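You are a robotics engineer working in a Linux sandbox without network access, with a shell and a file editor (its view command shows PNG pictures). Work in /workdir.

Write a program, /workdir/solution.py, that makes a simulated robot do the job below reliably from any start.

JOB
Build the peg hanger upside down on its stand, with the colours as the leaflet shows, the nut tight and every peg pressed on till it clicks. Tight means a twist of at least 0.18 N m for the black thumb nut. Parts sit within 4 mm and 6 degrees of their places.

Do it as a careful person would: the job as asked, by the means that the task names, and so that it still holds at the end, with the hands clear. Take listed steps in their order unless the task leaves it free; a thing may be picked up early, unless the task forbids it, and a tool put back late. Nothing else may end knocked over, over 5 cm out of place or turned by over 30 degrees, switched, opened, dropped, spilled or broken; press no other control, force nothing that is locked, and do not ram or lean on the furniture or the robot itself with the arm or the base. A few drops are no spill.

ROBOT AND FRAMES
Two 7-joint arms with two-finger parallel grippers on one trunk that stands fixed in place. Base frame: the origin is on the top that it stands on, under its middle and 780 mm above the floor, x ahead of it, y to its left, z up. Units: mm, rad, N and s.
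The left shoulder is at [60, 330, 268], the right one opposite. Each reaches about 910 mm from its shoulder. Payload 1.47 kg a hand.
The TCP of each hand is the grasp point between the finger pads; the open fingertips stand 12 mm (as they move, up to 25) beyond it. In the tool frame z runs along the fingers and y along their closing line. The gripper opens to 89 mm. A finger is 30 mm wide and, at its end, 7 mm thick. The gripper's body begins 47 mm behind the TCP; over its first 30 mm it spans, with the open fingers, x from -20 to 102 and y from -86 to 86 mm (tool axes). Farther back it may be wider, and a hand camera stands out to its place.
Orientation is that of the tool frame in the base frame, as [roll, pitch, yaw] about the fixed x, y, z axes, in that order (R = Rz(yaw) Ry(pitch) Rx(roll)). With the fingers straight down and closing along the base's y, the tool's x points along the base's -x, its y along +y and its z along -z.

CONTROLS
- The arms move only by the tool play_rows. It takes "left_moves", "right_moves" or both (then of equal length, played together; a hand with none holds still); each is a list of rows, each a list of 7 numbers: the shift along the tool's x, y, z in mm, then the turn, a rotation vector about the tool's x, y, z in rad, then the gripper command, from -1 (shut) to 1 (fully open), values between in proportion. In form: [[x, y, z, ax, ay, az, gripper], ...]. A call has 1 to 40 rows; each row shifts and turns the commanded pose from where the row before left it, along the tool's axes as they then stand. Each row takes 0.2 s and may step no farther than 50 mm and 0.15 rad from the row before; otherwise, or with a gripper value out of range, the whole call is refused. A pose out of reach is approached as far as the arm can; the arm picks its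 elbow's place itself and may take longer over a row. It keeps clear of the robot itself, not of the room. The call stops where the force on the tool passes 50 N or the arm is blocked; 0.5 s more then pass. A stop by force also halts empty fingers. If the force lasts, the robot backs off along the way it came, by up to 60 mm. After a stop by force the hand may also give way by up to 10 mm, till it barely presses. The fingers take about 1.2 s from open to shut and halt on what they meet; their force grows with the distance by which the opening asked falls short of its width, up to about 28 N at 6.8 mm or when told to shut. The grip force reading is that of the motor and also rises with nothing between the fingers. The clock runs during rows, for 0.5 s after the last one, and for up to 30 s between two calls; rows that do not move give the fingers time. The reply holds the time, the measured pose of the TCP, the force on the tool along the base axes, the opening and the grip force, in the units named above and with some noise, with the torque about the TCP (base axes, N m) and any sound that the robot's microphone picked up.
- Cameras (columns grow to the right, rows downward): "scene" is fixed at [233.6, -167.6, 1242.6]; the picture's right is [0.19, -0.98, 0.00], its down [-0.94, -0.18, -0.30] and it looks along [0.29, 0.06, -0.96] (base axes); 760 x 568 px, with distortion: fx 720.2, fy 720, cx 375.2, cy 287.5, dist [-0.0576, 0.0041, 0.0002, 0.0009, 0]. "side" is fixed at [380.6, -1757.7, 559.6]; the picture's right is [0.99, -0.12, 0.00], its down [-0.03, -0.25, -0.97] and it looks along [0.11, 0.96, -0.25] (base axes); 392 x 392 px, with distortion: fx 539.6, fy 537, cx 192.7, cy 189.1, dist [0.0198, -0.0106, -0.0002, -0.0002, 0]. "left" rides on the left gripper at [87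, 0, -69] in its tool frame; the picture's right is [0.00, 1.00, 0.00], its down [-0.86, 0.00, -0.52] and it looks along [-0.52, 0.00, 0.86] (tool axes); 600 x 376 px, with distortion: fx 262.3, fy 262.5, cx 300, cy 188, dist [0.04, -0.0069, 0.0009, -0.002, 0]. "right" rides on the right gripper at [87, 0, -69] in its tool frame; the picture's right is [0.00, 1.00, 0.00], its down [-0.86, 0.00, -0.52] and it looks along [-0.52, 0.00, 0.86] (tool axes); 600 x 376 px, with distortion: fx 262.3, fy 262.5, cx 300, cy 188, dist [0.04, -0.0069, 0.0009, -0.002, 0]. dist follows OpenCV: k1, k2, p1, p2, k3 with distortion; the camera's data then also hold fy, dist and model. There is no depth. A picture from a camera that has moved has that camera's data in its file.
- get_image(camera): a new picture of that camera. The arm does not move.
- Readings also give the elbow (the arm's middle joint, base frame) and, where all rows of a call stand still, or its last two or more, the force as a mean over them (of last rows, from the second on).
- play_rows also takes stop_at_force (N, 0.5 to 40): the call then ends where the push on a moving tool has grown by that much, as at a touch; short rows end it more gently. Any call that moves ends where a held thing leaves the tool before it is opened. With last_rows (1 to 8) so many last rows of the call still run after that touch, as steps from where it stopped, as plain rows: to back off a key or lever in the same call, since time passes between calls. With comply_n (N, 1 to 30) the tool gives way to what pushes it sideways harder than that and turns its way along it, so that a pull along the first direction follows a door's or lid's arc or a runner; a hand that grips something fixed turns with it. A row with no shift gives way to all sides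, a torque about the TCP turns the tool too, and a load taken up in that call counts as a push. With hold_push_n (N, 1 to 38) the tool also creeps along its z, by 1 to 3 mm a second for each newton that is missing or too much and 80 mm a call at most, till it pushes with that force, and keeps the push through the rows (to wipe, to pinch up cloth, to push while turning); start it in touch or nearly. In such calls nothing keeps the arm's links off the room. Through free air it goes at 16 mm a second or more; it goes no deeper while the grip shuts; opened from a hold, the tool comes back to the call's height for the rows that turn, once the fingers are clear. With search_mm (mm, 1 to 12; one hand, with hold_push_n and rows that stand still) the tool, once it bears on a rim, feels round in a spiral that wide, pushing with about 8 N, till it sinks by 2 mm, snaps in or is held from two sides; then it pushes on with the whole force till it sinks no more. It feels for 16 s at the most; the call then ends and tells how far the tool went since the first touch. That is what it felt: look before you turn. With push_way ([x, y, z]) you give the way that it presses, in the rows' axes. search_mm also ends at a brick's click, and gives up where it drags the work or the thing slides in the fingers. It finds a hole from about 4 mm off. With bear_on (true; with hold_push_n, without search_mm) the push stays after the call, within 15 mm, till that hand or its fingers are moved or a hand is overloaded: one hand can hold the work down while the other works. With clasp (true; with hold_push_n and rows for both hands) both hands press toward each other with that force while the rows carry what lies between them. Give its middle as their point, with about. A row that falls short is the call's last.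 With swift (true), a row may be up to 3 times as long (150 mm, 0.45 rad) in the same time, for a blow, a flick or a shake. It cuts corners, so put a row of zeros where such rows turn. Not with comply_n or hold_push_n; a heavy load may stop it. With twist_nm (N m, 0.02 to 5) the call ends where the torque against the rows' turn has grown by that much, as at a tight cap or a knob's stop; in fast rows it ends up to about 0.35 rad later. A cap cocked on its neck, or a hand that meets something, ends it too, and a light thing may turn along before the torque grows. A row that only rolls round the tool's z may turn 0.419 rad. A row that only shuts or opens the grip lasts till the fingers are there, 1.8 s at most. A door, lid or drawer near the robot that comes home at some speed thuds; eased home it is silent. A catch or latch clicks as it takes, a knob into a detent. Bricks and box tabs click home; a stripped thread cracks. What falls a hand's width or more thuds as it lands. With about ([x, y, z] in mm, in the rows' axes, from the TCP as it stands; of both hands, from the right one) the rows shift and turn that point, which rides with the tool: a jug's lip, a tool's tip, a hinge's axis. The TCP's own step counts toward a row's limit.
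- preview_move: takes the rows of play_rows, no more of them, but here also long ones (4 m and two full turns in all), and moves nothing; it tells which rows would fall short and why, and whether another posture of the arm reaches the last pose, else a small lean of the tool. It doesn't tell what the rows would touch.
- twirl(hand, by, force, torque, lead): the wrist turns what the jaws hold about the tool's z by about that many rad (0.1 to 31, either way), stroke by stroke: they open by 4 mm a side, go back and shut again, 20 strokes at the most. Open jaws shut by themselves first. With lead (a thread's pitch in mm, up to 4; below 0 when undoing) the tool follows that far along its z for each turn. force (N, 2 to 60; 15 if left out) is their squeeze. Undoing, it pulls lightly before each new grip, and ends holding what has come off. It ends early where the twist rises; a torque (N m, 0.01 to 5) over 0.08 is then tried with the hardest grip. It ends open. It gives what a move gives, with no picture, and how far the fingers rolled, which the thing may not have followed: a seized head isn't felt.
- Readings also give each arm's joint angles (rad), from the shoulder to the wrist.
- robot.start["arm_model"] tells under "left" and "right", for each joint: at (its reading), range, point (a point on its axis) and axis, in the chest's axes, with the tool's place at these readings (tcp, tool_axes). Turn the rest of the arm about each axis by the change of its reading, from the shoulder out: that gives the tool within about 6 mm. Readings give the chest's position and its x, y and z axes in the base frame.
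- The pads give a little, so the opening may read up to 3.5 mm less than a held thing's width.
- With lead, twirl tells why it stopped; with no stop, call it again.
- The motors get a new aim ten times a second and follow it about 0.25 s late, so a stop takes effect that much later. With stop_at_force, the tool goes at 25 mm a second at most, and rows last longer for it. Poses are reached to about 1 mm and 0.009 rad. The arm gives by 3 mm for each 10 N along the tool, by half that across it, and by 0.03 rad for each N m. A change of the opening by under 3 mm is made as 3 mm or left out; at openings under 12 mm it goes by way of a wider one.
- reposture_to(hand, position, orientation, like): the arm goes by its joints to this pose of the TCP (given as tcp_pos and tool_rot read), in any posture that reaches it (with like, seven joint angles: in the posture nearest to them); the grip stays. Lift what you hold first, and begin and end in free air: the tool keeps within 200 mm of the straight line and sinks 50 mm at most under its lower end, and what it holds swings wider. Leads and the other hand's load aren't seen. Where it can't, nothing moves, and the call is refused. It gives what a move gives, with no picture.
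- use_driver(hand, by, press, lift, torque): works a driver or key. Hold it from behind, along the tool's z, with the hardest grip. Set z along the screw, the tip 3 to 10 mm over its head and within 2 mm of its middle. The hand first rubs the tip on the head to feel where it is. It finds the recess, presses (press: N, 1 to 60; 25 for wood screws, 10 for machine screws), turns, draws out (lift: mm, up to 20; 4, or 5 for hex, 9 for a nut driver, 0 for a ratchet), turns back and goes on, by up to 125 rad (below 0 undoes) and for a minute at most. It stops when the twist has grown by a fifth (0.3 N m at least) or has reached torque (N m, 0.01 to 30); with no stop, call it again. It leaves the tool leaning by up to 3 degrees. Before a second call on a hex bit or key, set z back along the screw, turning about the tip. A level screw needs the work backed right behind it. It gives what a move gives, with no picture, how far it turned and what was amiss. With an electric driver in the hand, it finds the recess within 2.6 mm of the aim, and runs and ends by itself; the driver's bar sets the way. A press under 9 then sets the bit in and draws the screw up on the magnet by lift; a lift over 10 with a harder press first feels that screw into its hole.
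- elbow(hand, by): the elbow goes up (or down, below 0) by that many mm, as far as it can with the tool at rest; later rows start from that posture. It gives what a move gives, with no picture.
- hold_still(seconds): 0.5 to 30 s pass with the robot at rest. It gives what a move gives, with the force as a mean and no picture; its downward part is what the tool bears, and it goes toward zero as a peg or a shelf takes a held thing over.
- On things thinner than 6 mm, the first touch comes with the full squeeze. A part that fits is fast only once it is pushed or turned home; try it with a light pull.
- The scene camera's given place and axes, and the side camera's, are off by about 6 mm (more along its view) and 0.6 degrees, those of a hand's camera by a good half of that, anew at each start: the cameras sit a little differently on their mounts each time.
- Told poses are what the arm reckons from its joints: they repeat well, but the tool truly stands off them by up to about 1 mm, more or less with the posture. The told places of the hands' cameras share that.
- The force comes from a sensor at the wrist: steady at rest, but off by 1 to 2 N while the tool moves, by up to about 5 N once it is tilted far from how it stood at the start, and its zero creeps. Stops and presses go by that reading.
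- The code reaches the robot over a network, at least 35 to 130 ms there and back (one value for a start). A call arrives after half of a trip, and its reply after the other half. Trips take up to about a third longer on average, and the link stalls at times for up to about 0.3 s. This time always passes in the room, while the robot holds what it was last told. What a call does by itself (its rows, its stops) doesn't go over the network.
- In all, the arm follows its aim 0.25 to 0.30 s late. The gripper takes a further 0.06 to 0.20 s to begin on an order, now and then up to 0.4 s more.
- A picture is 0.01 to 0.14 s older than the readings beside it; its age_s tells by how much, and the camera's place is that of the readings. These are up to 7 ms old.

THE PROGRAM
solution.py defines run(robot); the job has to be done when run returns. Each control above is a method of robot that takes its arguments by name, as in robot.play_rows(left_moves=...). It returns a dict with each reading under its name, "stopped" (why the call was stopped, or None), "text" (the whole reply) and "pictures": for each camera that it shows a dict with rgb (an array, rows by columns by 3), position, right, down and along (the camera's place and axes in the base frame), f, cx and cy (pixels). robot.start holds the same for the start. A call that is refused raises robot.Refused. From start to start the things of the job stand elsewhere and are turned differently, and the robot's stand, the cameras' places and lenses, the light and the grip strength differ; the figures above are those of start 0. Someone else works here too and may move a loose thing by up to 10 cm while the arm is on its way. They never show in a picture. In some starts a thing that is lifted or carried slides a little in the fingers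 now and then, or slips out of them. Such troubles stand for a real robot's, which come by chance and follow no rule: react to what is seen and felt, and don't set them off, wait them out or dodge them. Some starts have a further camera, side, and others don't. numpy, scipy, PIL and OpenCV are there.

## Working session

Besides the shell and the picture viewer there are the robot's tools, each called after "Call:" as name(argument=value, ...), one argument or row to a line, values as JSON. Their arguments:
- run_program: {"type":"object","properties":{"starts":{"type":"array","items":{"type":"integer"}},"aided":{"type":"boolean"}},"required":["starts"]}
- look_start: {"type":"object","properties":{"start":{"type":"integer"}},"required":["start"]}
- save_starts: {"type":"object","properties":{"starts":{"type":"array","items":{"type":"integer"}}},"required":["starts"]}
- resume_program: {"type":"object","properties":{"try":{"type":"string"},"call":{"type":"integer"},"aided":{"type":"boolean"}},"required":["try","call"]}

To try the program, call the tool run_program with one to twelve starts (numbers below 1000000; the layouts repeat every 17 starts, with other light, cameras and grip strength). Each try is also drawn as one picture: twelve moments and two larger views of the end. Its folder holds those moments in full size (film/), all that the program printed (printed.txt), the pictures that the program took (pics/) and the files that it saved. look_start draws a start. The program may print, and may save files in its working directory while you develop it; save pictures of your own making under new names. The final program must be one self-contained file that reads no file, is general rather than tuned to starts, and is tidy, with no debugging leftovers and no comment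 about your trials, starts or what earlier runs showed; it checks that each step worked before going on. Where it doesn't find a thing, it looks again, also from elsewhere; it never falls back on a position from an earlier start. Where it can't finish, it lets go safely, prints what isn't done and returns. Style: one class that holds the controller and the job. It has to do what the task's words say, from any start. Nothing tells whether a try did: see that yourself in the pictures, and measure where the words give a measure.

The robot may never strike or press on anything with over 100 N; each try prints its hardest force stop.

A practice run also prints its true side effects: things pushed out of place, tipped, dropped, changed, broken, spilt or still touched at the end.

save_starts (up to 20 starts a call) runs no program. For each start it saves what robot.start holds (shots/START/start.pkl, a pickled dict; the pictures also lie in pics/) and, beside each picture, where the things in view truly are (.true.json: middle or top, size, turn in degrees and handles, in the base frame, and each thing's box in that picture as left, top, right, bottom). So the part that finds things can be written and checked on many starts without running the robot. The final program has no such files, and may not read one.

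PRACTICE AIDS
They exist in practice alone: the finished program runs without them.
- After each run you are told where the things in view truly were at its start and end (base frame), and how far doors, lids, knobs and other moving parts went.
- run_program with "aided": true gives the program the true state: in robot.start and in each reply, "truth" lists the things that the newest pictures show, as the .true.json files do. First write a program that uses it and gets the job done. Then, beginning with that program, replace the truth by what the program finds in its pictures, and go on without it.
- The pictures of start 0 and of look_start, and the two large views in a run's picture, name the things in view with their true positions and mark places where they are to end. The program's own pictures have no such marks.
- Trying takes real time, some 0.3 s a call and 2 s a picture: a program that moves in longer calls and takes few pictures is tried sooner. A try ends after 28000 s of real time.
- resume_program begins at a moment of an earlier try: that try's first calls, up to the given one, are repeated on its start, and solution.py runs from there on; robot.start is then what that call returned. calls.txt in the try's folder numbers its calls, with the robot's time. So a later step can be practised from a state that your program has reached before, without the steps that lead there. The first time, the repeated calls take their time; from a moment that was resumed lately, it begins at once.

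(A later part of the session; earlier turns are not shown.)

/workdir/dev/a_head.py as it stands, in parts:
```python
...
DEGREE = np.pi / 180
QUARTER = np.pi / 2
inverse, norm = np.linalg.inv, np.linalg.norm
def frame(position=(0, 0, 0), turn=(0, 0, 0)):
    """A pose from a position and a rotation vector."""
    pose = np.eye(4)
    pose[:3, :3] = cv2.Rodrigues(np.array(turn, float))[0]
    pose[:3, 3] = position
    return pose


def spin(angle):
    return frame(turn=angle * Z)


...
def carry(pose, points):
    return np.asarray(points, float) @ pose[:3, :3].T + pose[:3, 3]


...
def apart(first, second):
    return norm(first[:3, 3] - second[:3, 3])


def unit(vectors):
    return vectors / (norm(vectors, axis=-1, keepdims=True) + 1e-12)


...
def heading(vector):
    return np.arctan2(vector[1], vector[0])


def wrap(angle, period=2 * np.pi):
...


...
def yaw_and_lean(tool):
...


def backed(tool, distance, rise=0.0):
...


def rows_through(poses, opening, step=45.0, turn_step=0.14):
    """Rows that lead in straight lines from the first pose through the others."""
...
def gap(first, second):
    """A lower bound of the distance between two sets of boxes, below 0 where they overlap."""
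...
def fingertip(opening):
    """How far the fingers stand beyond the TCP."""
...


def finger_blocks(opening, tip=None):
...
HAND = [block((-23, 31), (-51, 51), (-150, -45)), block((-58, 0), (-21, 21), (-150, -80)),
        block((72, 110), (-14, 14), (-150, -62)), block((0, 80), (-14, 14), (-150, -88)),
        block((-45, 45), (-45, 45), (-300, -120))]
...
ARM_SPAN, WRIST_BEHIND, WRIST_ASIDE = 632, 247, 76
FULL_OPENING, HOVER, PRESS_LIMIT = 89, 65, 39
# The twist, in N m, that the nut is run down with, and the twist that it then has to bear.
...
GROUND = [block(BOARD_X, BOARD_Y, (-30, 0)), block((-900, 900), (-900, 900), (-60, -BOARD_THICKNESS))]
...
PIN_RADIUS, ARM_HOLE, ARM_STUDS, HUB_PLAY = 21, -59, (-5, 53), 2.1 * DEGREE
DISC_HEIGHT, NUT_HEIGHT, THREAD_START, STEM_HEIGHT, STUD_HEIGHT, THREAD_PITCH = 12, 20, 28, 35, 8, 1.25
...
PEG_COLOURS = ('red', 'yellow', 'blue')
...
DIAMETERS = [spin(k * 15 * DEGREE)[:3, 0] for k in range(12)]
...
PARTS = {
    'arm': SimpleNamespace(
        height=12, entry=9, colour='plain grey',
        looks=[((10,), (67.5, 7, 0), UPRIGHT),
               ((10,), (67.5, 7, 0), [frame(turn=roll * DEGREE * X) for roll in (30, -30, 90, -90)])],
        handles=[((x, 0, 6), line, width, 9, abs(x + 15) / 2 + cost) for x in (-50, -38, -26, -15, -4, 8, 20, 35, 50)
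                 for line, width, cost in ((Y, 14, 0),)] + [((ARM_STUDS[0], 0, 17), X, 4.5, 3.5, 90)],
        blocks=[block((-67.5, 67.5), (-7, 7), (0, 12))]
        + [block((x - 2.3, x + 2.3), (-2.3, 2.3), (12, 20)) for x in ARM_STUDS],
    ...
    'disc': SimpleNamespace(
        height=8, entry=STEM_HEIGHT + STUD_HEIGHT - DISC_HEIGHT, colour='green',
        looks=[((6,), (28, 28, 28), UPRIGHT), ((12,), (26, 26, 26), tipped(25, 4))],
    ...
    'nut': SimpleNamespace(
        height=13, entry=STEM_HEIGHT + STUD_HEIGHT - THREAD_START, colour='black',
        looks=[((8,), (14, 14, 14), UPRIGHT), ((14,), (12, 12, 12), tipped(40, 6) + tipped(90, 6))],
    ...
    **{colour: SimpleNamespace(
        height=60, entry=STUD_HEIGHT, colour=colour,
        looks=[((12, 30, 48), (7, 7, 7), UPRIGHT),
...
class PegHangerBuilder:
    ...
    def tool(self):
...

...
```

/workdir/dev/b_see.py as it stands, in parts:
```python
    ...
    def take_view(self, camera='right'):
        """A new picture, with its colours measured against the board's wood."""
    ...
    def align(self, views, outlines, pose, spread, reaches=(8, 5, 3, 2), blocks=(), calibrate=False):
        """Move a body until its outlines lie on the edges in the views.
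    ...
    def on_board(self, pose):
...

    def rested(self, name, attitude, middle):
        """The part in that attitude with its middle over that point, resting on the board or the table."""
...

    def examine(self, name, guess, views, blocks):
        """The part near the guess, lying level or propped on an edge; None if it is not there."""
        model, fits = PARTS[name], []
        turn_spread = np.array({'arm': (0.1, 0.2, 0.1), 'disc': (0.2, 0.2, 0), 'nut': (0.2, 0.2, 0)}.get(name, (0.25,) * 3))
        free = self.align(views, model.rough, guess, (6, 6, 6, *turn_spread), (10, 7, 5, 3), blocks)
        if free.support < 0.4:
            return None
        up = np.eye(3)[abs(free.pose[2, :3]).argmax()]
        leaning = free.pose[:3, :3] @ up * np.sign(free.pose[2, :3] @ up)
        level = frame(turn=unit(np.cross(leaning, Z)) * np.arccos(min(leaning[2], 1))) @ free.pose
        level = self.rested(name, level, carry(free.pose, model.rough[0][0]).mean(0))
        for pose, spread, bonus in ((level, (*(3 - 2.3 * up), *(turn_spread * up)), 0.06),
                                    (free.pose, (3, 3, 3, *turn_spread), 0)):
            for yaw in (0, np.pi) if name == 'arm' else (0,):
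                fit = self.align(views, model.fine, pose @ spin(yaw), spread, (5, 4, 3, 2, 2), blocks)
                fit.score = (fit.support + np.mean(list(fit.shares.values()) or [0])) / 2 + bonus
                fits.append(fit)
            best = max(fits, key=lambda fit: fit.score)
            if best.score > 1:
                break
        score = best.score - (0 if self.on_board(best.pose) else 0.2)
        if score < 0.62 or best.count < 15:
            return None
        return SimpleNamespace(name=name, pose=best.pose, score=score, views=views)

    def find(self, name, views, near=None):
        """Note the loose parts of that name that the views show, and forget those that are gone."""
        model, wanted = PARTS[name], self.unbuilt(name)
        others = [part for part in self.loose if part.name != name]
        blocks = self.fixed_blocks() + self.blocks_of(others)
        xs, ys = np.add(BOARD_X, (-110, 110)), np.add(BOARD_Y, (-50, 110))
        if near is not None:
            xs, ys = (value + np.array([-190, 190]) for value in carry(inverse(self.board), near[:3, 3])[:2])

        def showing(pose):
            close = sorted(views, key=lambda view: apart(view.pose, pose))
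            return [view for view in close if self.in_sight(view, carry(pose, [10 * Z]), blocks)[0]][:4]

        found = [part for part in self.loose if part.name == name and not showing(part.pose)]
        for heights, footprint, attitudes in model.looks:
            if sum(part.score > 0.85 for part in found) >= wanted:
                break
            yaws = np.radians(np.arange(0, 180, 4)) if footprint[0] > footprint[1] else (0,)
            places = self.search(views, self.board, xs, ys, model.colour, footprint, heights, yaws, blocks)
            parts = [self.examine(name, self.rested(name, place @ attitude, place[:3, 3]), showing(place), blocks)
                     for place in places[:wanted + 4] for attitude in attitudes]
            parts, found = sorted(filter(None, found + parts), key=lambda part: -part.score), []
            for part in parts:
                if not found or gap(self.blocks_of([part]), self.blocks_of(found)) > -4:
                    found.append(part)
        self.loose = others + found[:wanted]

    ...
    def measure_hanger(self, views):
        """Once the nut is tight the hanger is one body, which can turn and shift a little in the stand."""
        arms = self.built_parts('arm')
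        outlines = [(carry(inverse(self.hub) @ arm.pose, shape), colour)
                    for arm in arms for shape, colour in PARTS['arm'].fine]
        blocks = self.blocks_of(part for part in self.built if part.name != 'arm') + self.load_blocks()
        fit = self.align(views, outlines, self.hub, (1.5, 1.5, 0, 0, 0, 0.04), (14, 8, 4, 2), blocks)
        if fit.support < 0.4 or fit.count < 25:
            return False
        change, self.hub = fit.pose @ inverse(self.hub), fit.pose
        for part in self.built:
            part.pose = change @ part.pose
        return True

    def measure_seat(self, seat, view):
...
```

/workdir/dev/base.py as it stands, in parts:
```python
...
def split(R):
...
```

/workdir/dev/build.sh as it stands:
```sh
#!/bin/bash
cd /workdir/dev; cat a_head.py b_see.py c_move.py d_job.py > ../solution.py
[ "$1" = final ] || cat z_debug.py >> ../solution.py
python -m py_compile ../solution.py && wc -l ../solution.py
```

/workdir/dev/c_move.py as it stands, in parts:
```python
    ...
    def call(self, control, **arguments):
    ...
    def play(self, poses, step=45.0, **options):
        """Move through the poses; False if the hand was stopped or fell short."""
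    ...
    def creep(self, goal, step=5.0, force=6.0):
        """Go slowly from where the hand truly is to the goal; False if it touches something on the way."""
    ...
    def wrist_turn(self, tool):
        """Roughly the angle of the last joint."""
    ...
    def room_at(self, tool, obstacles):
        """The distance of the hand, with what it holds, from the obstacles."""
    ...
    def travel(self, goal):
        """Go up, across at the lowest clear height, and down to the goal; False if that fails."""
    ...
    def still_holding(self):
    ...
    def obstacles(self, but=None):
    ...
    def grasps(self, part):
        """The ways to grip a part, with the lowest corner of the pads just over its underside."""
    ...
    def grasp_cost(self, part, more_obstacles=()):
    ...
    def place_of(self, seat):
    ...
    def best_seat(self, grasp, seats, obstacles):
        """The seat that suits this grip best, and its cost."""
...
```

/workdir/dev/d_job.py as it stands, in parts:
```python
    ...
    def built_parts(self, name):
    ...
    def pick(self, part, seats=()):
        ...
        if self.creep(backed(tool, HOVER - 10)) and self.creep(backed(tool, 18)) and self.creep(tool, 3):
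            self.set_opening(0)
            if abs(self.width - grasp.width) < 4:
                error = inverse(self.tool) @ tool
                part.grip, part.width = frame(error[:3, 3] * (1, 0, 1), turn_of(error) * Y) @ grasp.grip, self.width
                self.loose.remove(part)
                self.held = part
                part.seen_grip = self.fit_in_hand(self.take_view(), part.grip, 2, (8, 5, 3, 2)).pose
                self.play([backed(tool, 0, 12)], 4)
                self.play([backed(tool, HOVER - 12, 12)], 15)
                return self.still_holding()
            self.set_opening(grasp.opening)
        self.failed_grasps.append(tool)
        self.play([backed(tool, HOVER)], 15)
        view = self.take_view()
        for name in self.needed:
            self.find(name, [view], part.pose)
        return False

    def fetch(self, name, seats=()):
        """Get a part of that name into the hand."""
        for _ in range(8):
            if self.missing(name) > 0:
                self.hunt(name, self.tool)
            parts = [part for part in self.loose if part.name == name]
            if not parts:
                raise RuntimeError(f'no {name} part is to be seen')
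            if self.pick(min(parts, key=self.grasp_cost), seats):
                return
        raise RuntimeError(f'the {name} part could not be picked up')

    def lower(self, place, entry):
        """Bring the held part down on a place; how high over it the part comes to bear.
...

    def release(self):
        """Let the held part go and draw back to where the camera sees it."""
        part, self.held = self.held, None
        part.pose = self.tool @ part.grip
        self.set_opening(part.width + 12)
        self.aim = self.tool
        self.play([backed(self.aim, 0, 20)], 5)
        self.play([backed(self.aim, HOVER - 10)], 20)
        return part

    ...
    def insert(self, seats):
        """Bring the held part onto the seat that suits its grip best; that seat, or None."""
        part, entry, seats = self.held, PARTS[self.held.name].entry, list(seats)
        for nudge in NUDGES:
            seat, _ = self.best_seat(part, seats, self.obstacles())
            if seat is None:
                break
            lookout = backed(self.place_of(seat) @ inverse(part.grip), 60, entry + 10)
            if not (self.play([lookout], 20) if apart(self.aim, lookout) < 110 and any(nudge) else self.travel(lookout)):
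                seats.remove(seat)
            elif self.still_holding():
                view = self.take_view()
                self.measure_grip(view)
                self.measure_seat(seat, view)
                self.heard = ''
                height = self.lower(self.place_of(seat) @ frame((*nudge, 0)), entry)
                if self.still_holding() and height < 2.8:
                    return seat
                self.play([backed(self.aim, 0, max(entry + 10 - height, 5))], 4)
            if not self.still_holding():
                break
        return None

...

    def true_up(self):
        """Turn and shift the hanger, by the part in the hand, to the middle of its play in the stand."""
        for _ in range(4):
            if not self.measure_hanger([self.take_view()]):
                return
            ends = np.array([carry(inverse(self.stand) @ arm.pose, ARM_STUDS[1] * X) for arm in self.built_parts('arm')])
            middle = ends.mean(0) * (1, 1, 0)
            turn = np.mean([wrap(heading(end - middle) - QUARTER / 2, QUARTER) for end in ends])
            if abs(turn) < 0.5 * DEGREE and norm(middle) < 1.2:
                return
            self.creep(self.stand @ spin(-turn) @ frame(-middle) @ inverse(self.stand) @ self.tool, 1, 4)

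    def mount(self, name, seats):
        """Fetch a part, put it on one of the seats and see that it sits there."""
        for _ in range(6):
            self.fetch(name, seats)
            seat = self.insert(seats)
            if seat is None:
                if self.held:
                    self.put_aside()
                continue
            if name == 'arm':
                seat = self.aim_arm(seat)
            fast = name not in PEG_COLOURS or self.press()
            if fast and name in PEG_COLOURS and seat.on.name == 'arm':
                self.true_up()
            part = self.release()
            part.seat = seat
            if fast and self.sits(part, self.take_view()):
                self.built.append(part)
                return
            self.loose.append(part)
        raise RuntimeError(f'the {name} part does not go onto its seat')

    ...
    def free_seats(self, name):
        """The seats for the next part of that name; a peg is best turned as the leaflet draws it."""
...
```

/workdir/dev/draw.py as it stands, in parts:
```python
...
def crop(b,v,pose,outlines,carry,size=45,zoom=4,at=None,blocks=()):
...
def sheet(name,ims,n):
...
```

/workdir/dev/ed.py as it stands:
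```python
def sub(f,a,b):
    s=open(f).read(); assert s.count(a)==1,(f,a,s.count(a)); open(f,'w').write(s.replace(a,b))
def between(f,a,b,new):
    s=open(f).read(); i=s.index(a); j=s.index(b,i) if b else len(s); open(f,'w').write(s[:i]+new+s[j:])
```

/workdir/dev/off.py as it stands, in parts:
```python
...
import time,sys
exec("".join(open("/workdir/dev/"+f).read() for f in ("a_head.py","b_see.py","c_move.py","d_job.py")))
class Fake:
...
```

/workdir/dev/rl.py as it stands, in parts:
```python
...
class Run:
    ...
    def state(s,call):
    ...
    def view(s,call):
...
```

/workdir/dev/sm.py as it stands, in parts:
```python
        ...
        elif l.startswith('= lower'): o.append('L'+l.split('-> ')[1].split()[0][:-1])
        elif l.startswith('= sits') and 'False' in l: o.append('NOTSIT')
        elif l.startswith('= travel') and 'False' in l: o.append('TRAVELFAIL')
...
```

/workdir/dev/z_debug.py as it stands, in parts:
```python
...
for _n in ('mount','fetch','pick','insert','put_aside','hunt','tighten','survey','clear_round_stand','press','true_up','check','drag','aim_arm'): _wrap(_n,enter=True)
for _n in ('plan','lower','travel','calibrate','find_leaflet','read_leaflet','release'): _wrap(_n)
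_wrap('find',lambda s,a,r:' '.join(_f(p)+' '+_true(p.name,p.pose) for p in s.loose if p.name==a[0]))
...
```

```bash
cd /workdir/dev; python det.py 019_start8 268 290 | grep -v hanger; python det.py 019_start7 637 660 | grep -v hanger;  python det.py 019_start7 152 176 '= (exam|plan|measure_grip)'; python det.py 019_start7 152 162 '#' | cut -c1-130;  python det.py 019_start8 116 135 '= (measure_|lower)'
cat > /tmp/v.py <<'E'
import sys; sys.path.insert(0,'/workdir/dev')
from rl import *
R=Run('019_start7')
ims=[]
for a in (319,376,461):
  for c in [p for p in R.pics if p>a][:3]:
    b=R.state(c); v=R.view(c)
    ims.append(crop(b,v,v.tool,[],carry,size=70,zoom=3,at=(0,0,35)))
sheet('c4_c.png',ims,3)
E
python /tmp/v.py
```

```text
270 examine -> yellowP(639.4 81.7 6.0 y44.0 t0.9)s1.00 TRUE [640.0, 82.0, 39.0] y45.0 t0 d[0.2 0.  3. ]
279 grip . -> None 0.82 n14 0.82 n14 slid [ 0.6  0.1 -1. ] now P(489.8 27.0 177.5 y89.7 t0.3)TRUE [490.0, 27.0, 211.0] y89.0 t1 d[0.1 0.1 3.5]
279 built -> True fit(P(490.0 42.3 88.9 y90.1) 0.97 n100)TRUE [490.0, 43.0, 99.0] y90.0 t0 d[-0.   0.7  0.1]
285 lower P(490.0 37.3 100.9 y90.1) -> -1.56  [490.6, 35.5, 159.3] F [-0.5, 0.4, 0.1] F0[-0.5, 0.2, 0.0]
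639 examine -> blueP(725.3 166.4 6.5 y44.7 t1.0)s1.00 TRUE [725.0, 166.0, 39.0] y44.0 t0 d[ 0.1 -0.1  2.5]
649 grip . -> None 0.54 n7 1.00 n12 slid [-2.3 -0.  -1.5] now P(584.1 -39.2 164.8 y-0.9 t0.2)TRUE [584.0, -39.0, 198.0] y-2.0 t1 d[-0.1  0.3  3.2]
649 built -> True fit(P(569.3 -38.1 89.1 y-0.9) 1.00 n51)TRUE [570.0, -39.0, 99.0] y-1.0 t0 d[ 0.7 -0.9 -0.1]
655 lower P(622.3 -38.9 101.1 y-0.9) -> -1.13  [614.0, -38.9, 157.2] F [0.9, -1.4, -0.2] F0[0.8, -1.4, -0.9]
154 examine -> discP(285.9 -241.6 5.7 y44.7 t3.5)s1.00 TRUE [286.0, -243.0, 13.0] y93.0 t0 d[ 0.3 -1.2  3.3]
154 plan discP(285.9 -241.6 5.7 y44.7 t3.5)s1.06 -> grasp(c28 o62 T(-2.3 -1.3 31.1 y-150.0 p23 r-0)) 
157 examine -> discP(285.9 -241.8 5.7 y44.7 t3.3)s1.00 TRUE [286.0, -243.0, 13.0] y93.0 t0 d[ 0.2 -1.   3.3]
166 grip . -> None 0.84 n92 0.85 n91 slid [ 1.3  0.1 -1.5] now P(474.8 -21.4 198.9 y105.2 t0.3)TRUE [475.0, -22.0, 206.0] y154.0 t3 d[ 0.2 -0.6  3.1]
175 plan nutP(362.1 -197.5 8.8 y44.7)s1.06 -> grasp(c0 o42 T(-0.0 0.0 26.9 y90.0 p0 r-0)) 
153 53 play_ t297 [289.7, -225.2, 185.4] F [-0.2, 0.5, 0.2] w 68.8 j7 1.92
154 54 play_ t299 [289.3, -225.1, 98.4] F [-0.3, 0.4, 0.1] w 68.8 j7 1.97
156 56 play_ t301 [287.5, -222.4, 151.2] F [-0.5, 0.5, 0.0] w 61.9 j7 1.95
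157 57 play_ t302 [286.9, -221.8, 98.9] F [-0.5, 0.4, 0.1] w 61.9 j7 1.98
159 59 play_ t304 [289.0, -228.2, 87.8] F [-0.5, 0.2, -0.2] w 61.9 j7 1.96
160 60 play_ t306 [285.2, -240.3, 54.0] F [-0.3, 0.3, 0.1] w 61.9 j7 1.95
161 61 play_ t308 [285.2, -245.2, 37.2] F [-0.4, 0.3, 0.2] w 61.9 j7 1.95
162 62 play_ t310 [284.9, -245.5, 37.4] F [-0.2, 0.4, 0.5] w 52.9 j7 1.95
127 grip . -> None 0.89 n94 0.89 n94 slid [ 0.2 -0.  -0.2] now P(484.4 -45.5 199.6 y-30.4 t0.4)TRUE [484.0, -46.0, 204.0] y-165.0 t0 d[-0.4 -0.5  0.4]
127 hub [.] -> True fit(P(489.1 -39.3 88.9 y89.4) 0.91 n31) fit(P(488.9 -39.4 88.9 y89.2) 0.62 n33)
133 lower P(488.9 -39.4 100.9 y-30.8) -> 20.98  [491.3, -36.3, 147.6] F [0.6, 1.2, 0.5] F0[-0.2, 0.0, 0.0]
135 grip . -> None 0.95 n99 0.95 n99 slid [ 0.2 -0.  -0.2] now P(481.2 -47.5 201.3 y-30.9 t0.5)TRUE [481.0, -47.0, 206.0] y-165.0 t0 d[-0.2  0.5  0.7]
135 hub [.] -> True fit(P(488.9 -39.0 88.9 y89.2) 0.94 n32) fit(P(488.9 -39.0 88.9 y89.0) 0.67 n34)
```

View /workdir/pics/c4_c.png

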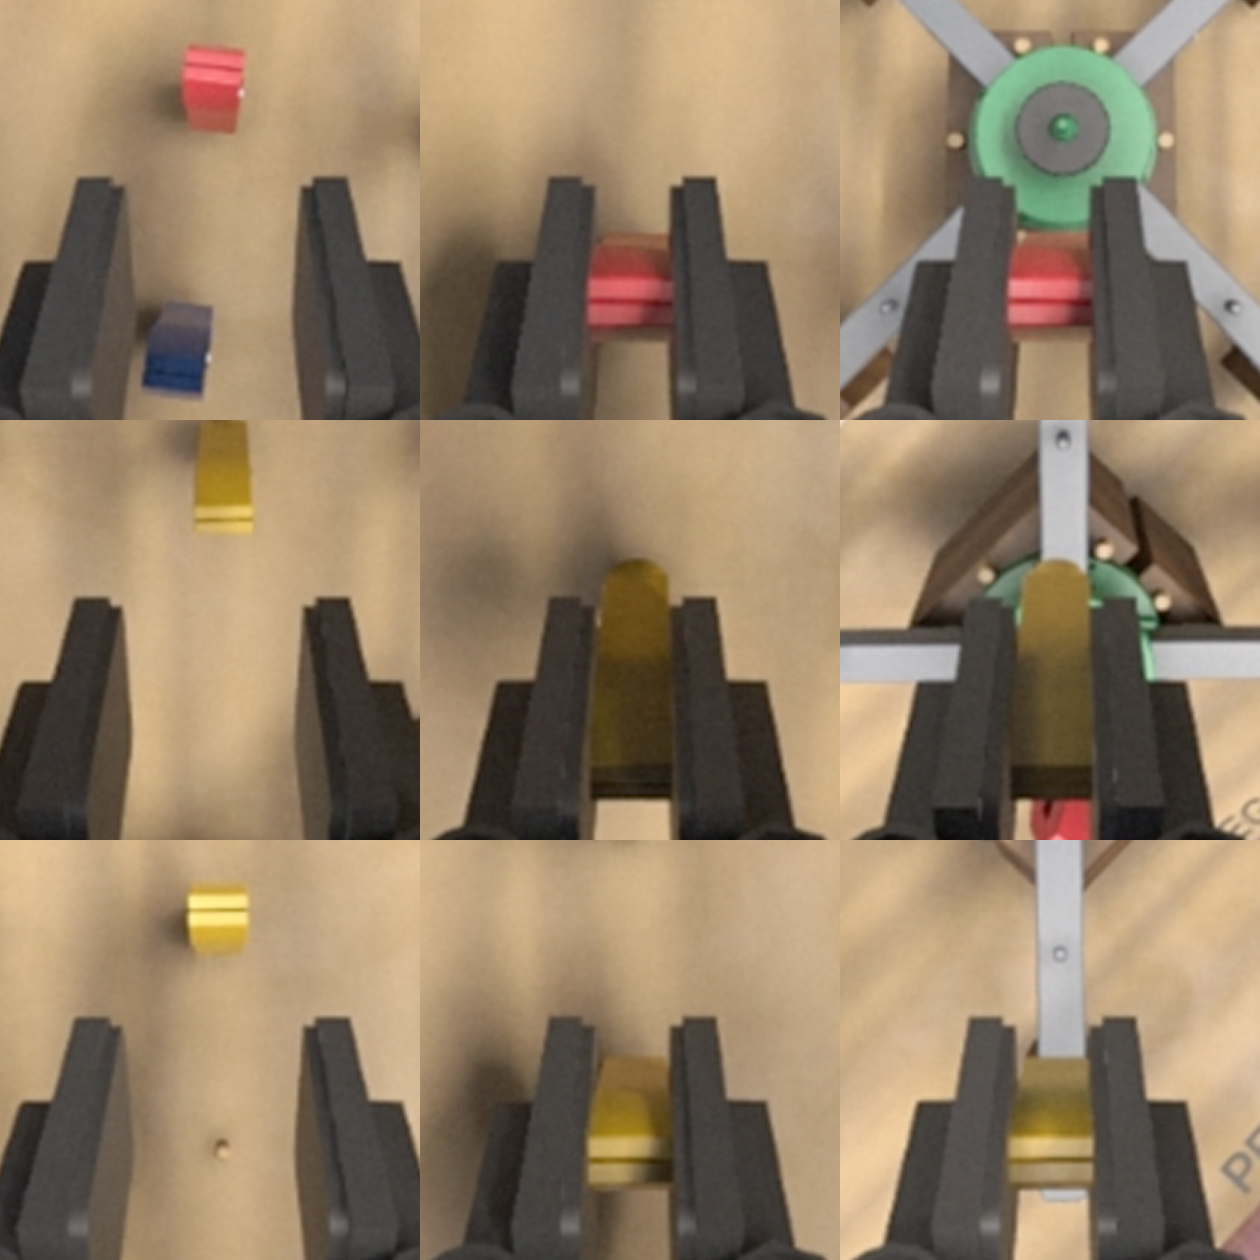

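```bash
cd /workdir/dev; python - <<'E'
from ed import *
between('b_see.py',"    def examine","    def find(",'''    def examine(self, name, guess, views, blocks):
        """The part near the guess, lying level or propped on an edge; None if it is not there."""
        model = PARTS[name]
        corners, turning = model.rough[0][0], np.array(model.turning)

        def fine_fit(pose, spread):
            fits = [self.align(views, model.fine, pose @ spin(yaw), spread, (5, 4, 3, 2, 2), blocks)
                    for yaw in ((0, np.pi) if name == 'arm' else (0,))]
            for fit in fits:
                fit.score = (fit.support + np.mean(list(fit.shares.values()) or [0])) / 2 * (fit.count > 14)
            return max(fits, key=lambda fit: fit.score)

        rough = self.align(views, model.rough, guess, (6, 6, 6, *turning), (10, 7, 5, 3), blocks)
        if rough.support < 0.4:
            return None
        up = np.eye(3)[abs(rough.pose[2, :3]).argmax()]
        leaning = rough.pose[:3, :3] @ up * np.sign(rough.pose[2, :3] @ up)
        level = frame(turn=unit(np.cross(leaning, Z)) * np.arccos(min(leaning[2], 1))) @ rough.pose
        level = self.rested(name, level, carry(rough.pose, corners).mean(0))
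        fit = fine_fit(level, (*(3 - 2.3 * up), *(turning * up)))
        pose, score = fit.pose, fit.score + 0.06
        if score < 1:
            free = fine_fit(rough.pose, (3, 3, 3, *turning))
            rise = (carry(rough.pose, corners) - carry(level, corners))[:, 2]
            if free.score > score and (rise.max() > 4 or np.ptp(rise) > 6):
                pose, score = free.pose, free.score
        score -= 0 if self.on_board(pose) else 0.2
        return SimpleNamespace(name=name, pose=pose, score=score, views=views) if score > 0.62 else None

''')
sub('a_head.py',"entry=9, colour='plain grey',","entry=9, colour='plain grey', turning=(0.1, 0.2, 0.1),")
sub('a_head.py',"- DISC_HEIGHT, colour='green',","- DISC_HEIGHT, colour='green', turning=(0.2, 0.2, 0),")
sub('a_head.py',"- THREAD_START, colour='black',","- THREAD_START, colour='black', turning=(0.2, 0.2, 0),")
sub('a_head.py',"entry=STUD_HEIGHT, colour=colour,","entry=STUD_HEIGHT, colour=colour, turning=(0.2, 0.2, 0.3),")
sub('d_job.py',"    def release(self):",'''    def feel_in(self):
        """Bear on the rim that the held part has met and feel round for the way in; how far it sank."""
        start = self.aim = self.tool
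        self.call('play_rows', right_moves=rows_through([start] * 4, self.opening), hold_push_n=8, search_mm=4,
                  push_way=(-start[2, :3]).tolist())
        self.aim = self.tool
        return start[2, 3] - self.tool[2, 3]

    def release(self):''')
sub('d_job.py',"""                if self.still_holding() and height < 2.8:
""","""                for _ in range(2):
                    if self.still_holding() and SEATED < height < entry + 2:
                        height -= self.feel_in()
                if self.still_holding() and height < SEATED:
""")
sub('a_head.py',"FULL_OPENING, HOVER, PRESS_LIMIT = 89, 65, 39","FULL_OPENING, HOVER, SEATED, PRESS_LIMIT = 89, 65, 2.6, 39")
between('d_job.py',"    def true_up","    def mount",'''    def true_up(self):
        """Turn and shift the hanger, by the part in the hand, to the middle of its play in the stand."""
        for _ in range(4):
            self.measure_hanger([self.take_view()])
            ends = np.array([carry(inverse(self.stand) @ arm.pose, ARM_STUDS[1] * X)
                             for arm in self.built_parts('arm')])
            middle = ends.mean(0) * (1, 1, 0)
            turn = np.mean([wrap(heading(end - middle) - QUARTER / 2, QUARTER) for end in ends])
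            if abs(turn) < 0.4 * DEGREE and norm(middle) < 1.2:
                return
            change = self.stand @ spin(-turn) @ frame(-middle) @ inverse(self.stand)
            self.creep(change @ self.tool, 1, 4)
            self.shift_hanger(change)

''')
sub('b_see.py',"""        change, self.hub = fit.pose @ inverse(self.hub), fit.pose
        for part in self.built:
            part.pose = change @ part.pose
        return True
""","""        self.shift_hanger(fit.pose @ inverse(self.hub))
        return True

    def shift_hanger(self, change):
        self.hub = change @ self.hub
        for part in self.built:
            part.pose = change @ part.pose
""")
sub('z_debug.py',"for _n in ('plan','lower',","for _n in ('plan','lower','feel_in',")
sub('sm.py',"        elif l.startswith('= sits')","        elif l.startswith('= feel_in'): o.append('feel'+l.split('-> ')[1].split()[0][:-1])\n        elif l.startswith('= sits')")
s=open('mk.py').read()
s+="\nn=int(sys.argv[2]);print('resume at call',[i for i,l in enumerate(L,1) if l[0]!='preview_move'][n-1])\n"
open('mk.py','w').write(s)
E
cat > p_feel.py <<'E'
def probe(b):
    name='red';seats=b.free_seats(name);b.fetch(name,seats);part=b.held;entry=8
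    seat,_=b.best_seat(part,seats,b.obstacles())
    for nudge in ((0.5,0),(0,1.5),(2.5,0),(-3,-2),(0,-4)):
        look=backed(b.place_of(seat)@inverse(part.grip),60,entry+10);b.travel(look);b.measure_seat(seat,b.take_view())
        h=b.lower(b.place_of(seat)@frame((*nudge,0)),entry);t=b.reading['time'];d=b.feel_in()
        print(nudge,'%.1f -> %.1f'%(h,h-d),'%.0fs'%(b.reading['time']-t),(inverse(b.place_of(seat))@b.tool@part.grip)[:3,3],b.force,b.heard,b.reading['text'].split('chest axes')[1][56:],[(t['centre'],t['tilt']) for t in b.robot.truth if 'red' in t['name']])
        if 'snap' in b.heard: break
        b.play([backed(b.aim,0,20)],4)
E
python mk.py 019_start7 319 p_feel.py
```

```text
1315 ../solution.py
snapshots [48, 70, 92, 114, 152, 176, 290, 319, 376, 406, 461, 522, 551, 579, 610, 637]
resume at call 328
```

Call:
resume_program(
  try="019_start7",
  call=328,
  aided=true,
)

```text
start 7: the program ran to its end; ended at 820 s after 46 calls; force stops 0; side effects: hanger peg is still touched; picture: runs/020_start7/film.png
truly, at the start (base frame, mm): grey hanger arm middle [256.0, -149.0, 19.0], turned 45.0 degrees; grey hanger arm middle [266.0, -348.0, 17.0], turned 147.0 degrees; grey hanger arm middle [435.0, -147.0, 19.0], turned -68.0 degrees; grey hanger arm middle [441.0, -286.0, 19.0], turned -59.0 degrees; green clamp disc middle [286.0, -243.0, 13.0], turned 93.0 degrees; black thumb nut middle [362.0, -198.0, 16.0], turned 145.0 degrees; yellow swivel peg middle [689.0, 32.0, 39.0], turned 45.0 degrees; yellow swivel peg middle [732.0, 74.0, 39.0], turned 45.0 degrees; yellow swivel peg middle [774.0, 117.0, 39.0], turned 45.0 degrees; yellow swivel peg middle [640.0, 82.0, 39.0], turned 45.0 degrees; blue swivel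 peg middle [682.0, 124.0, 39.0], turned 45.0 degrees; blue swivel peg middle [725.0, 166.0, 39.0], turned 44.0 degrees; blue swivel peg middle [590.0, 132.0, 39.0], turned 45.0 degrees; blue swivel peg middle [633.0, 174.0, 39.0], turned 45.0 degrees; red swivel peg middle [676.0, 216.0, 39.0], turned 45.0 degrees; spray nozzle middle [404.0, 641.0, 199.0], turned to 90.0 degrees (shut 0.0, open 90.0)
truly, at the end (base frame, mm): grey hanger arm middle [569.0, -37.0, 99.0], turned 1.0 degrees; grey hanger arm middle [491.0, -118.0, 99.0], turned -89.0 degrees; grey hanger arm middle [409.0, -40.0, 99.0], turned -179.0 degrees; grey hanger arm middle [488.0, 42.0, 99.0], turned 91.0 degrees; green clamp disc middle [490.0, -38.0, 105.0], turned 157.0 degrees; black thumb nut middle [490.0, -38.0, 115.0], turned -177.0 degrees; yellow swivel peg middle [689.0, 32.0, 39.0], turned 45.0 degrees; yellow swivel peg middle [732.0, 74.0, 39.0], turned 45.0 degrees; yellow swivel peg middle [774.0, 117.0, 39.0], turned 45.0 degrees; yellow swivel peg middle [640.0, 82.0, 39.0], turned 45.0 degrees; blue swivel peg middle [682.0, 124.0, 39.0], turned 45.0 degrees; blue swivel peg middle [725.0, 166.0, 39.0], turned 44.0 degrees; blue swivel peg middle [590.0, 132.0, 39.0], turned 45.0 degrees; blue swivel peg middle [633.0, 174.0, 39.0], turned 45.0 degrees; red swivel peg middle [489.0, -38.0, 154.0], turned 44.0 degrees; green hanger hub middle [490.0, -38.0, 73.0], turned 46.0 degrees
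truly, parts that move: spray nozzle turns from 0 (shut) to 90 (open) degrees: 90 at the start, 90 to 90 on the way, 90 at the end
(0.5, 0) 6.8 -> 0.5 3s [-1.78 -0.29  0.47] [ 0.8 -1.9  0.4]  opped in row 3 (right hand): it sank and bears again, or is held from two sides; the commanded pose is now the measured one [([490.0, -37.0, 155.0], 0)]
(0, 1.5) 5.6 -> 0.8 8s [-2.07 -0.85  1.12] [ 2.6  0.4 -0.6]  opped in row 3 (right hand): it sank and bears again, or is held from two sides; the commanded pose is now the measured one [([489.0, -39.0, 156.0], 2)]
(2.5, 0) 7.1 -> 0.4 4s [ 1.03 -0.09  0.53] [ 0.7 -1.7  0.4]  opped in row 3 (right hand): it sank and bears again, or is held from two sides; the commanded pose is now the measured one [([491.0, -37.0, 155.0], 0)]
(-3, -2) 5.9 -> -1.0 15s [-2.43 -0.79 -0.75] [ 1.7 -2.1  0.2] heard: snap ard: snap
stopped in row 3 (right hand): it sank and bears again, or is held from two sides; the commanded pose is now the measured one [([489.0, -38.0, 154.0], 1)]
calls 364 pics 6 time 820.3 cpu 2
```

```bash
cd /workdir/dev; cat > /tmp/v.py <<'E'
import sys; sys.path.insert(0,'/workdir/dev')
from rl import *
R=Run('019_start3'); b=R.state(29)
for p in b.loose:
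    if p.name in PEG_COLOURS: continue
    print(p.name,carry(inverse(b.board),p.pose[:3,3]).round(),round(heading((inverse(b.board)@p.pose)[:,0])/DEGREE),p.score,b.grasp_cost(p))
p=min((p for p in b.loose if p.name=='arm'),key=lambda p:apart(p.pose,b.board))
ob=b.obstacles(but=p)
rows=[]
for g in b.grasps(p):
    t=p.pose@inverse(g.grip);f=finger_blocks(g.opening,fingertip(g.width));y,l=yaw_and_lean(t)
    hand=carry(t,HAND+f);way=[carry(backed(t,HOVER,r),HAND+f) for r in (0,50)]
    rows.append((gap(np.concatenate([hand,*way]),ob),gap(hand,ob),gap(hand,carry(b.board,GROUND)),g.width,g.opening,y/DEGREE,l[1]/DEGREE,inverse(g.grip)[0,3],b.wrist_turn(t),g.cost))
for r in sorted(rows,reverse=True)[:5]+[r for r in sorted(rows,reverse=True) if r[3]<5][:6]: print(np.array(r))
cv2.imwrite('/workdir/pics/c4_d.png',np.hstack([crop(b,R.view(c),p.pose,PARTS['arm'].rough,carry,size=150,zoom=2) for c in R.pics[7:9]])[...,::-1])
E
python /tmp/v.py
```

```text
arm [-254.   28.   -0.] 167 1.0201550848915912 7.387677993983232
arm [-70. -39.   0.] 105 1.0078091637010678 inf
arm [-278. -171.   -0.] 175 1.0010456402793133 2.0298054611452153e-11
arm [-246.   86.   -0.] 0 0.9789633376949267 40.00852259914266
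disc [-383.  -28.   -3.] 0 0.7907613889773812 24.76432690420391
nut [-306.  -27.    0.] 0 1.0247222960403932 14.084146883571899
[  1.84   1.84  18.68   4.5   11.5   59.19 -10.    -5.    -0.56 127.21]
[   1.84    1.84   18.68    4.5    11.5  -120.81   10.     -5.      2.58  134.21]
[  1.49   1.49  16.68   4.5   11.5   59.19 -10.    -5.    -0.56 119.21]
[   1.49    1.49   16.68    4.5    11.5  -120.81   10.     -5.      2.58  126.21]
[   0.96    0.96   13.68    4.5    11.5  -120.81   10.     -5.      2.58  118.21]
[  1.84   1.84  18.68   4.5   11.5   59.19 -10.    -5.    -0.56 127.21]
[   1.84    1.84   18.68    4.5    11.5  -120.81   10.     -5.      2.58  134.21]
[  1.49   1.49  16.68   4.5   11.5   59.19 -10.    -5.    -0.56 119.21]
[   1.49    1.49   16.68    4.5    11.5  -120.81   10.     -5.      2.58  126.21]
[   0.96    0.96   13.68    4.5    11.5  -120.81   10.     -5.      2.58  118.21]
[   0.04    0.04   13.68    4.5    18.5  -120.81   10.     -5.      2.58  110.21]
```

View /workdir/pics/c4_d.png

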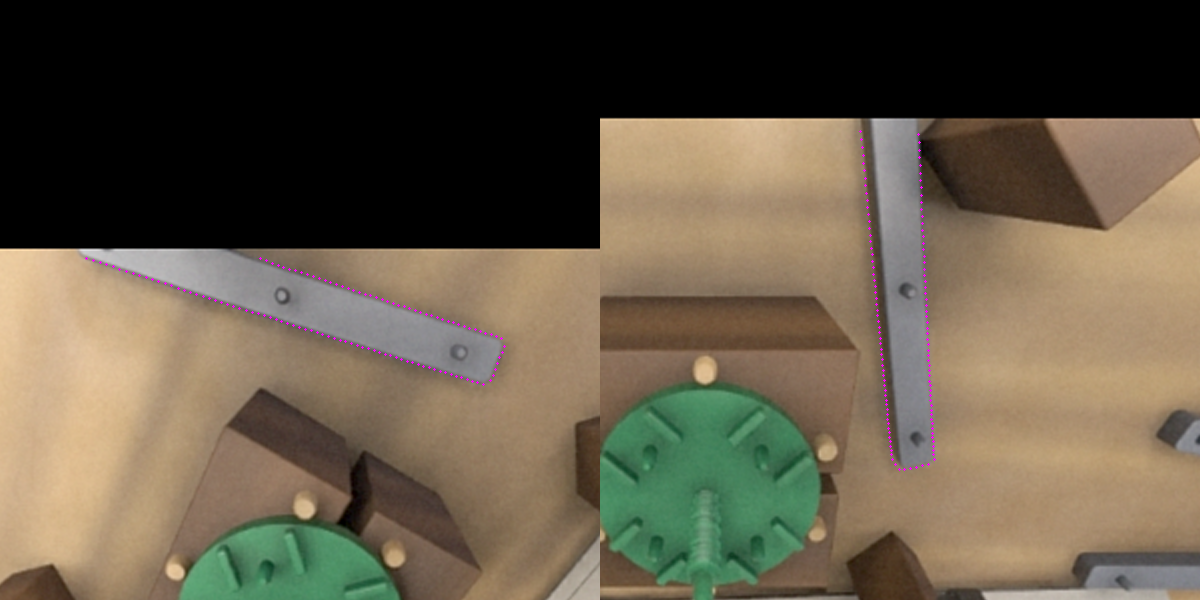

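```bash
cd /workdir/dev; python - <<'E'
from ed import *
sub('a_head.py',"""        handles=[((x, 0, 6), line, width, 9, abs(x + 15) / 2 + cost) for x in (-50, -38, -26, -15, -4, 8, 20, 35, 50)
                 for line, width, cost in ((Y, 14, 0),)] + [((ARM_STUDS[0], 0, 17), X, 4.5, 3.5, 90)],
""","""        handles=[((x, 0, 6), Y, 14, 9, abs(x + 15) / 2) for x in (-50, -38, -26, -15, -4, 8, 20, 35, 50)]
        + [((ARM_STUDS[0], 0, 17), line, 4.5, 3.5, 90) for line in DIAMETERS],
""")
E
sed -i '/^cv2.imwrite/d' /tmp/v.py; python /tmp/v.py
```

```text
arm [-254.   28.   -0.] 167 1.0201550848915912 7.387677993983232
arm [-70. -39.   0.] 105 1.0078091637010678 116.81618501002114
arm [-278. -171.   -0.] 175 1.0010456402793133 2.0298054611452153e-11
arm [-246.   86.   -0.] 0 0.9789633376949267 40.00852259914266
disc [-383.  -28.   -3.] 0 0.7907613889773812 24.76432690420391
nut [-306.  -27.    0.] 0 1.0247222960403932 14.084146883571899
[  9.68   9.68  16.68   4.5   11.5   -0.81  55.     7.39   0.51 130.57]
[  9.68   9.68  16.68   4.5   11.5   14.19  55.     5.12   0.24 130.57]
[  8.42   8.42  13.68   4.5   11.5   -0.81  55.     3.68   0.5  122.57]
[  8.09   8.09  18.68   4.5   11.5  -90.81  -0.    -5.     2.06 114.  ]
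[   7.69    7.69   18.68    4.5    11.5  -105.81    0.     -5.      2.32  114.  ]
[  9.68   9.68  16.68   4.5   11.5   -0.81  55.     7.39   0.51 130.57]
[  9.68   9.68  16.68   4.5   11.5   14.19  55.     5.12   0.24 130.57]
[  8.42   8.42  13.68   4.5   11.5   -0.81  55.     3.68   0.5  122.57]
[  8.09   8.09  18.68   4.5   11.5  -90.81  -0.    -5.     2.06 114.  ]
[   7.69    7.69   18.68    4.5    11.5  -105.81    0.     -5.      2.32  114.  ]
[   6.27    6.27   16.68    4.5    11.5  -105.81    0.     -5.      2.32  106.  ]
```

```bash
cd /workdir/dev; python - <<'E'
from ed import *
sub('d_job.py',"""                self.play([backed(tool, 0, 12)], 4)
                self.play([backed(tool, HOVER - 12, 12)], 15)
                return self.still_holding()
""","""                return self.lift()
""")
sub('d_job.py',"    def fetch(",'''    def lift(self):
        """Raise the gripped part, then draw back along the fingers or, where that is tighter, straight up."""
        if self.play([backed(self.aim, 0, 12)], 4):
            obstacles = self.obstacles()
            ways = [[backed(self.aim, share * back, share * rise) for share in (0.3, 0.6, 1)]
                    for back, rise in ((HOVER - 12, 0), (0, HOVER - 12))]
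            self.play(max(ways, key=lambda way: min(6, *(self.room_at(pose, obstacles) for pose in way)))[-1:], 15)
        return self.still_holding()

    def fetch(''')
E
./build.sh
```

```text
1322 ../solution.py
```

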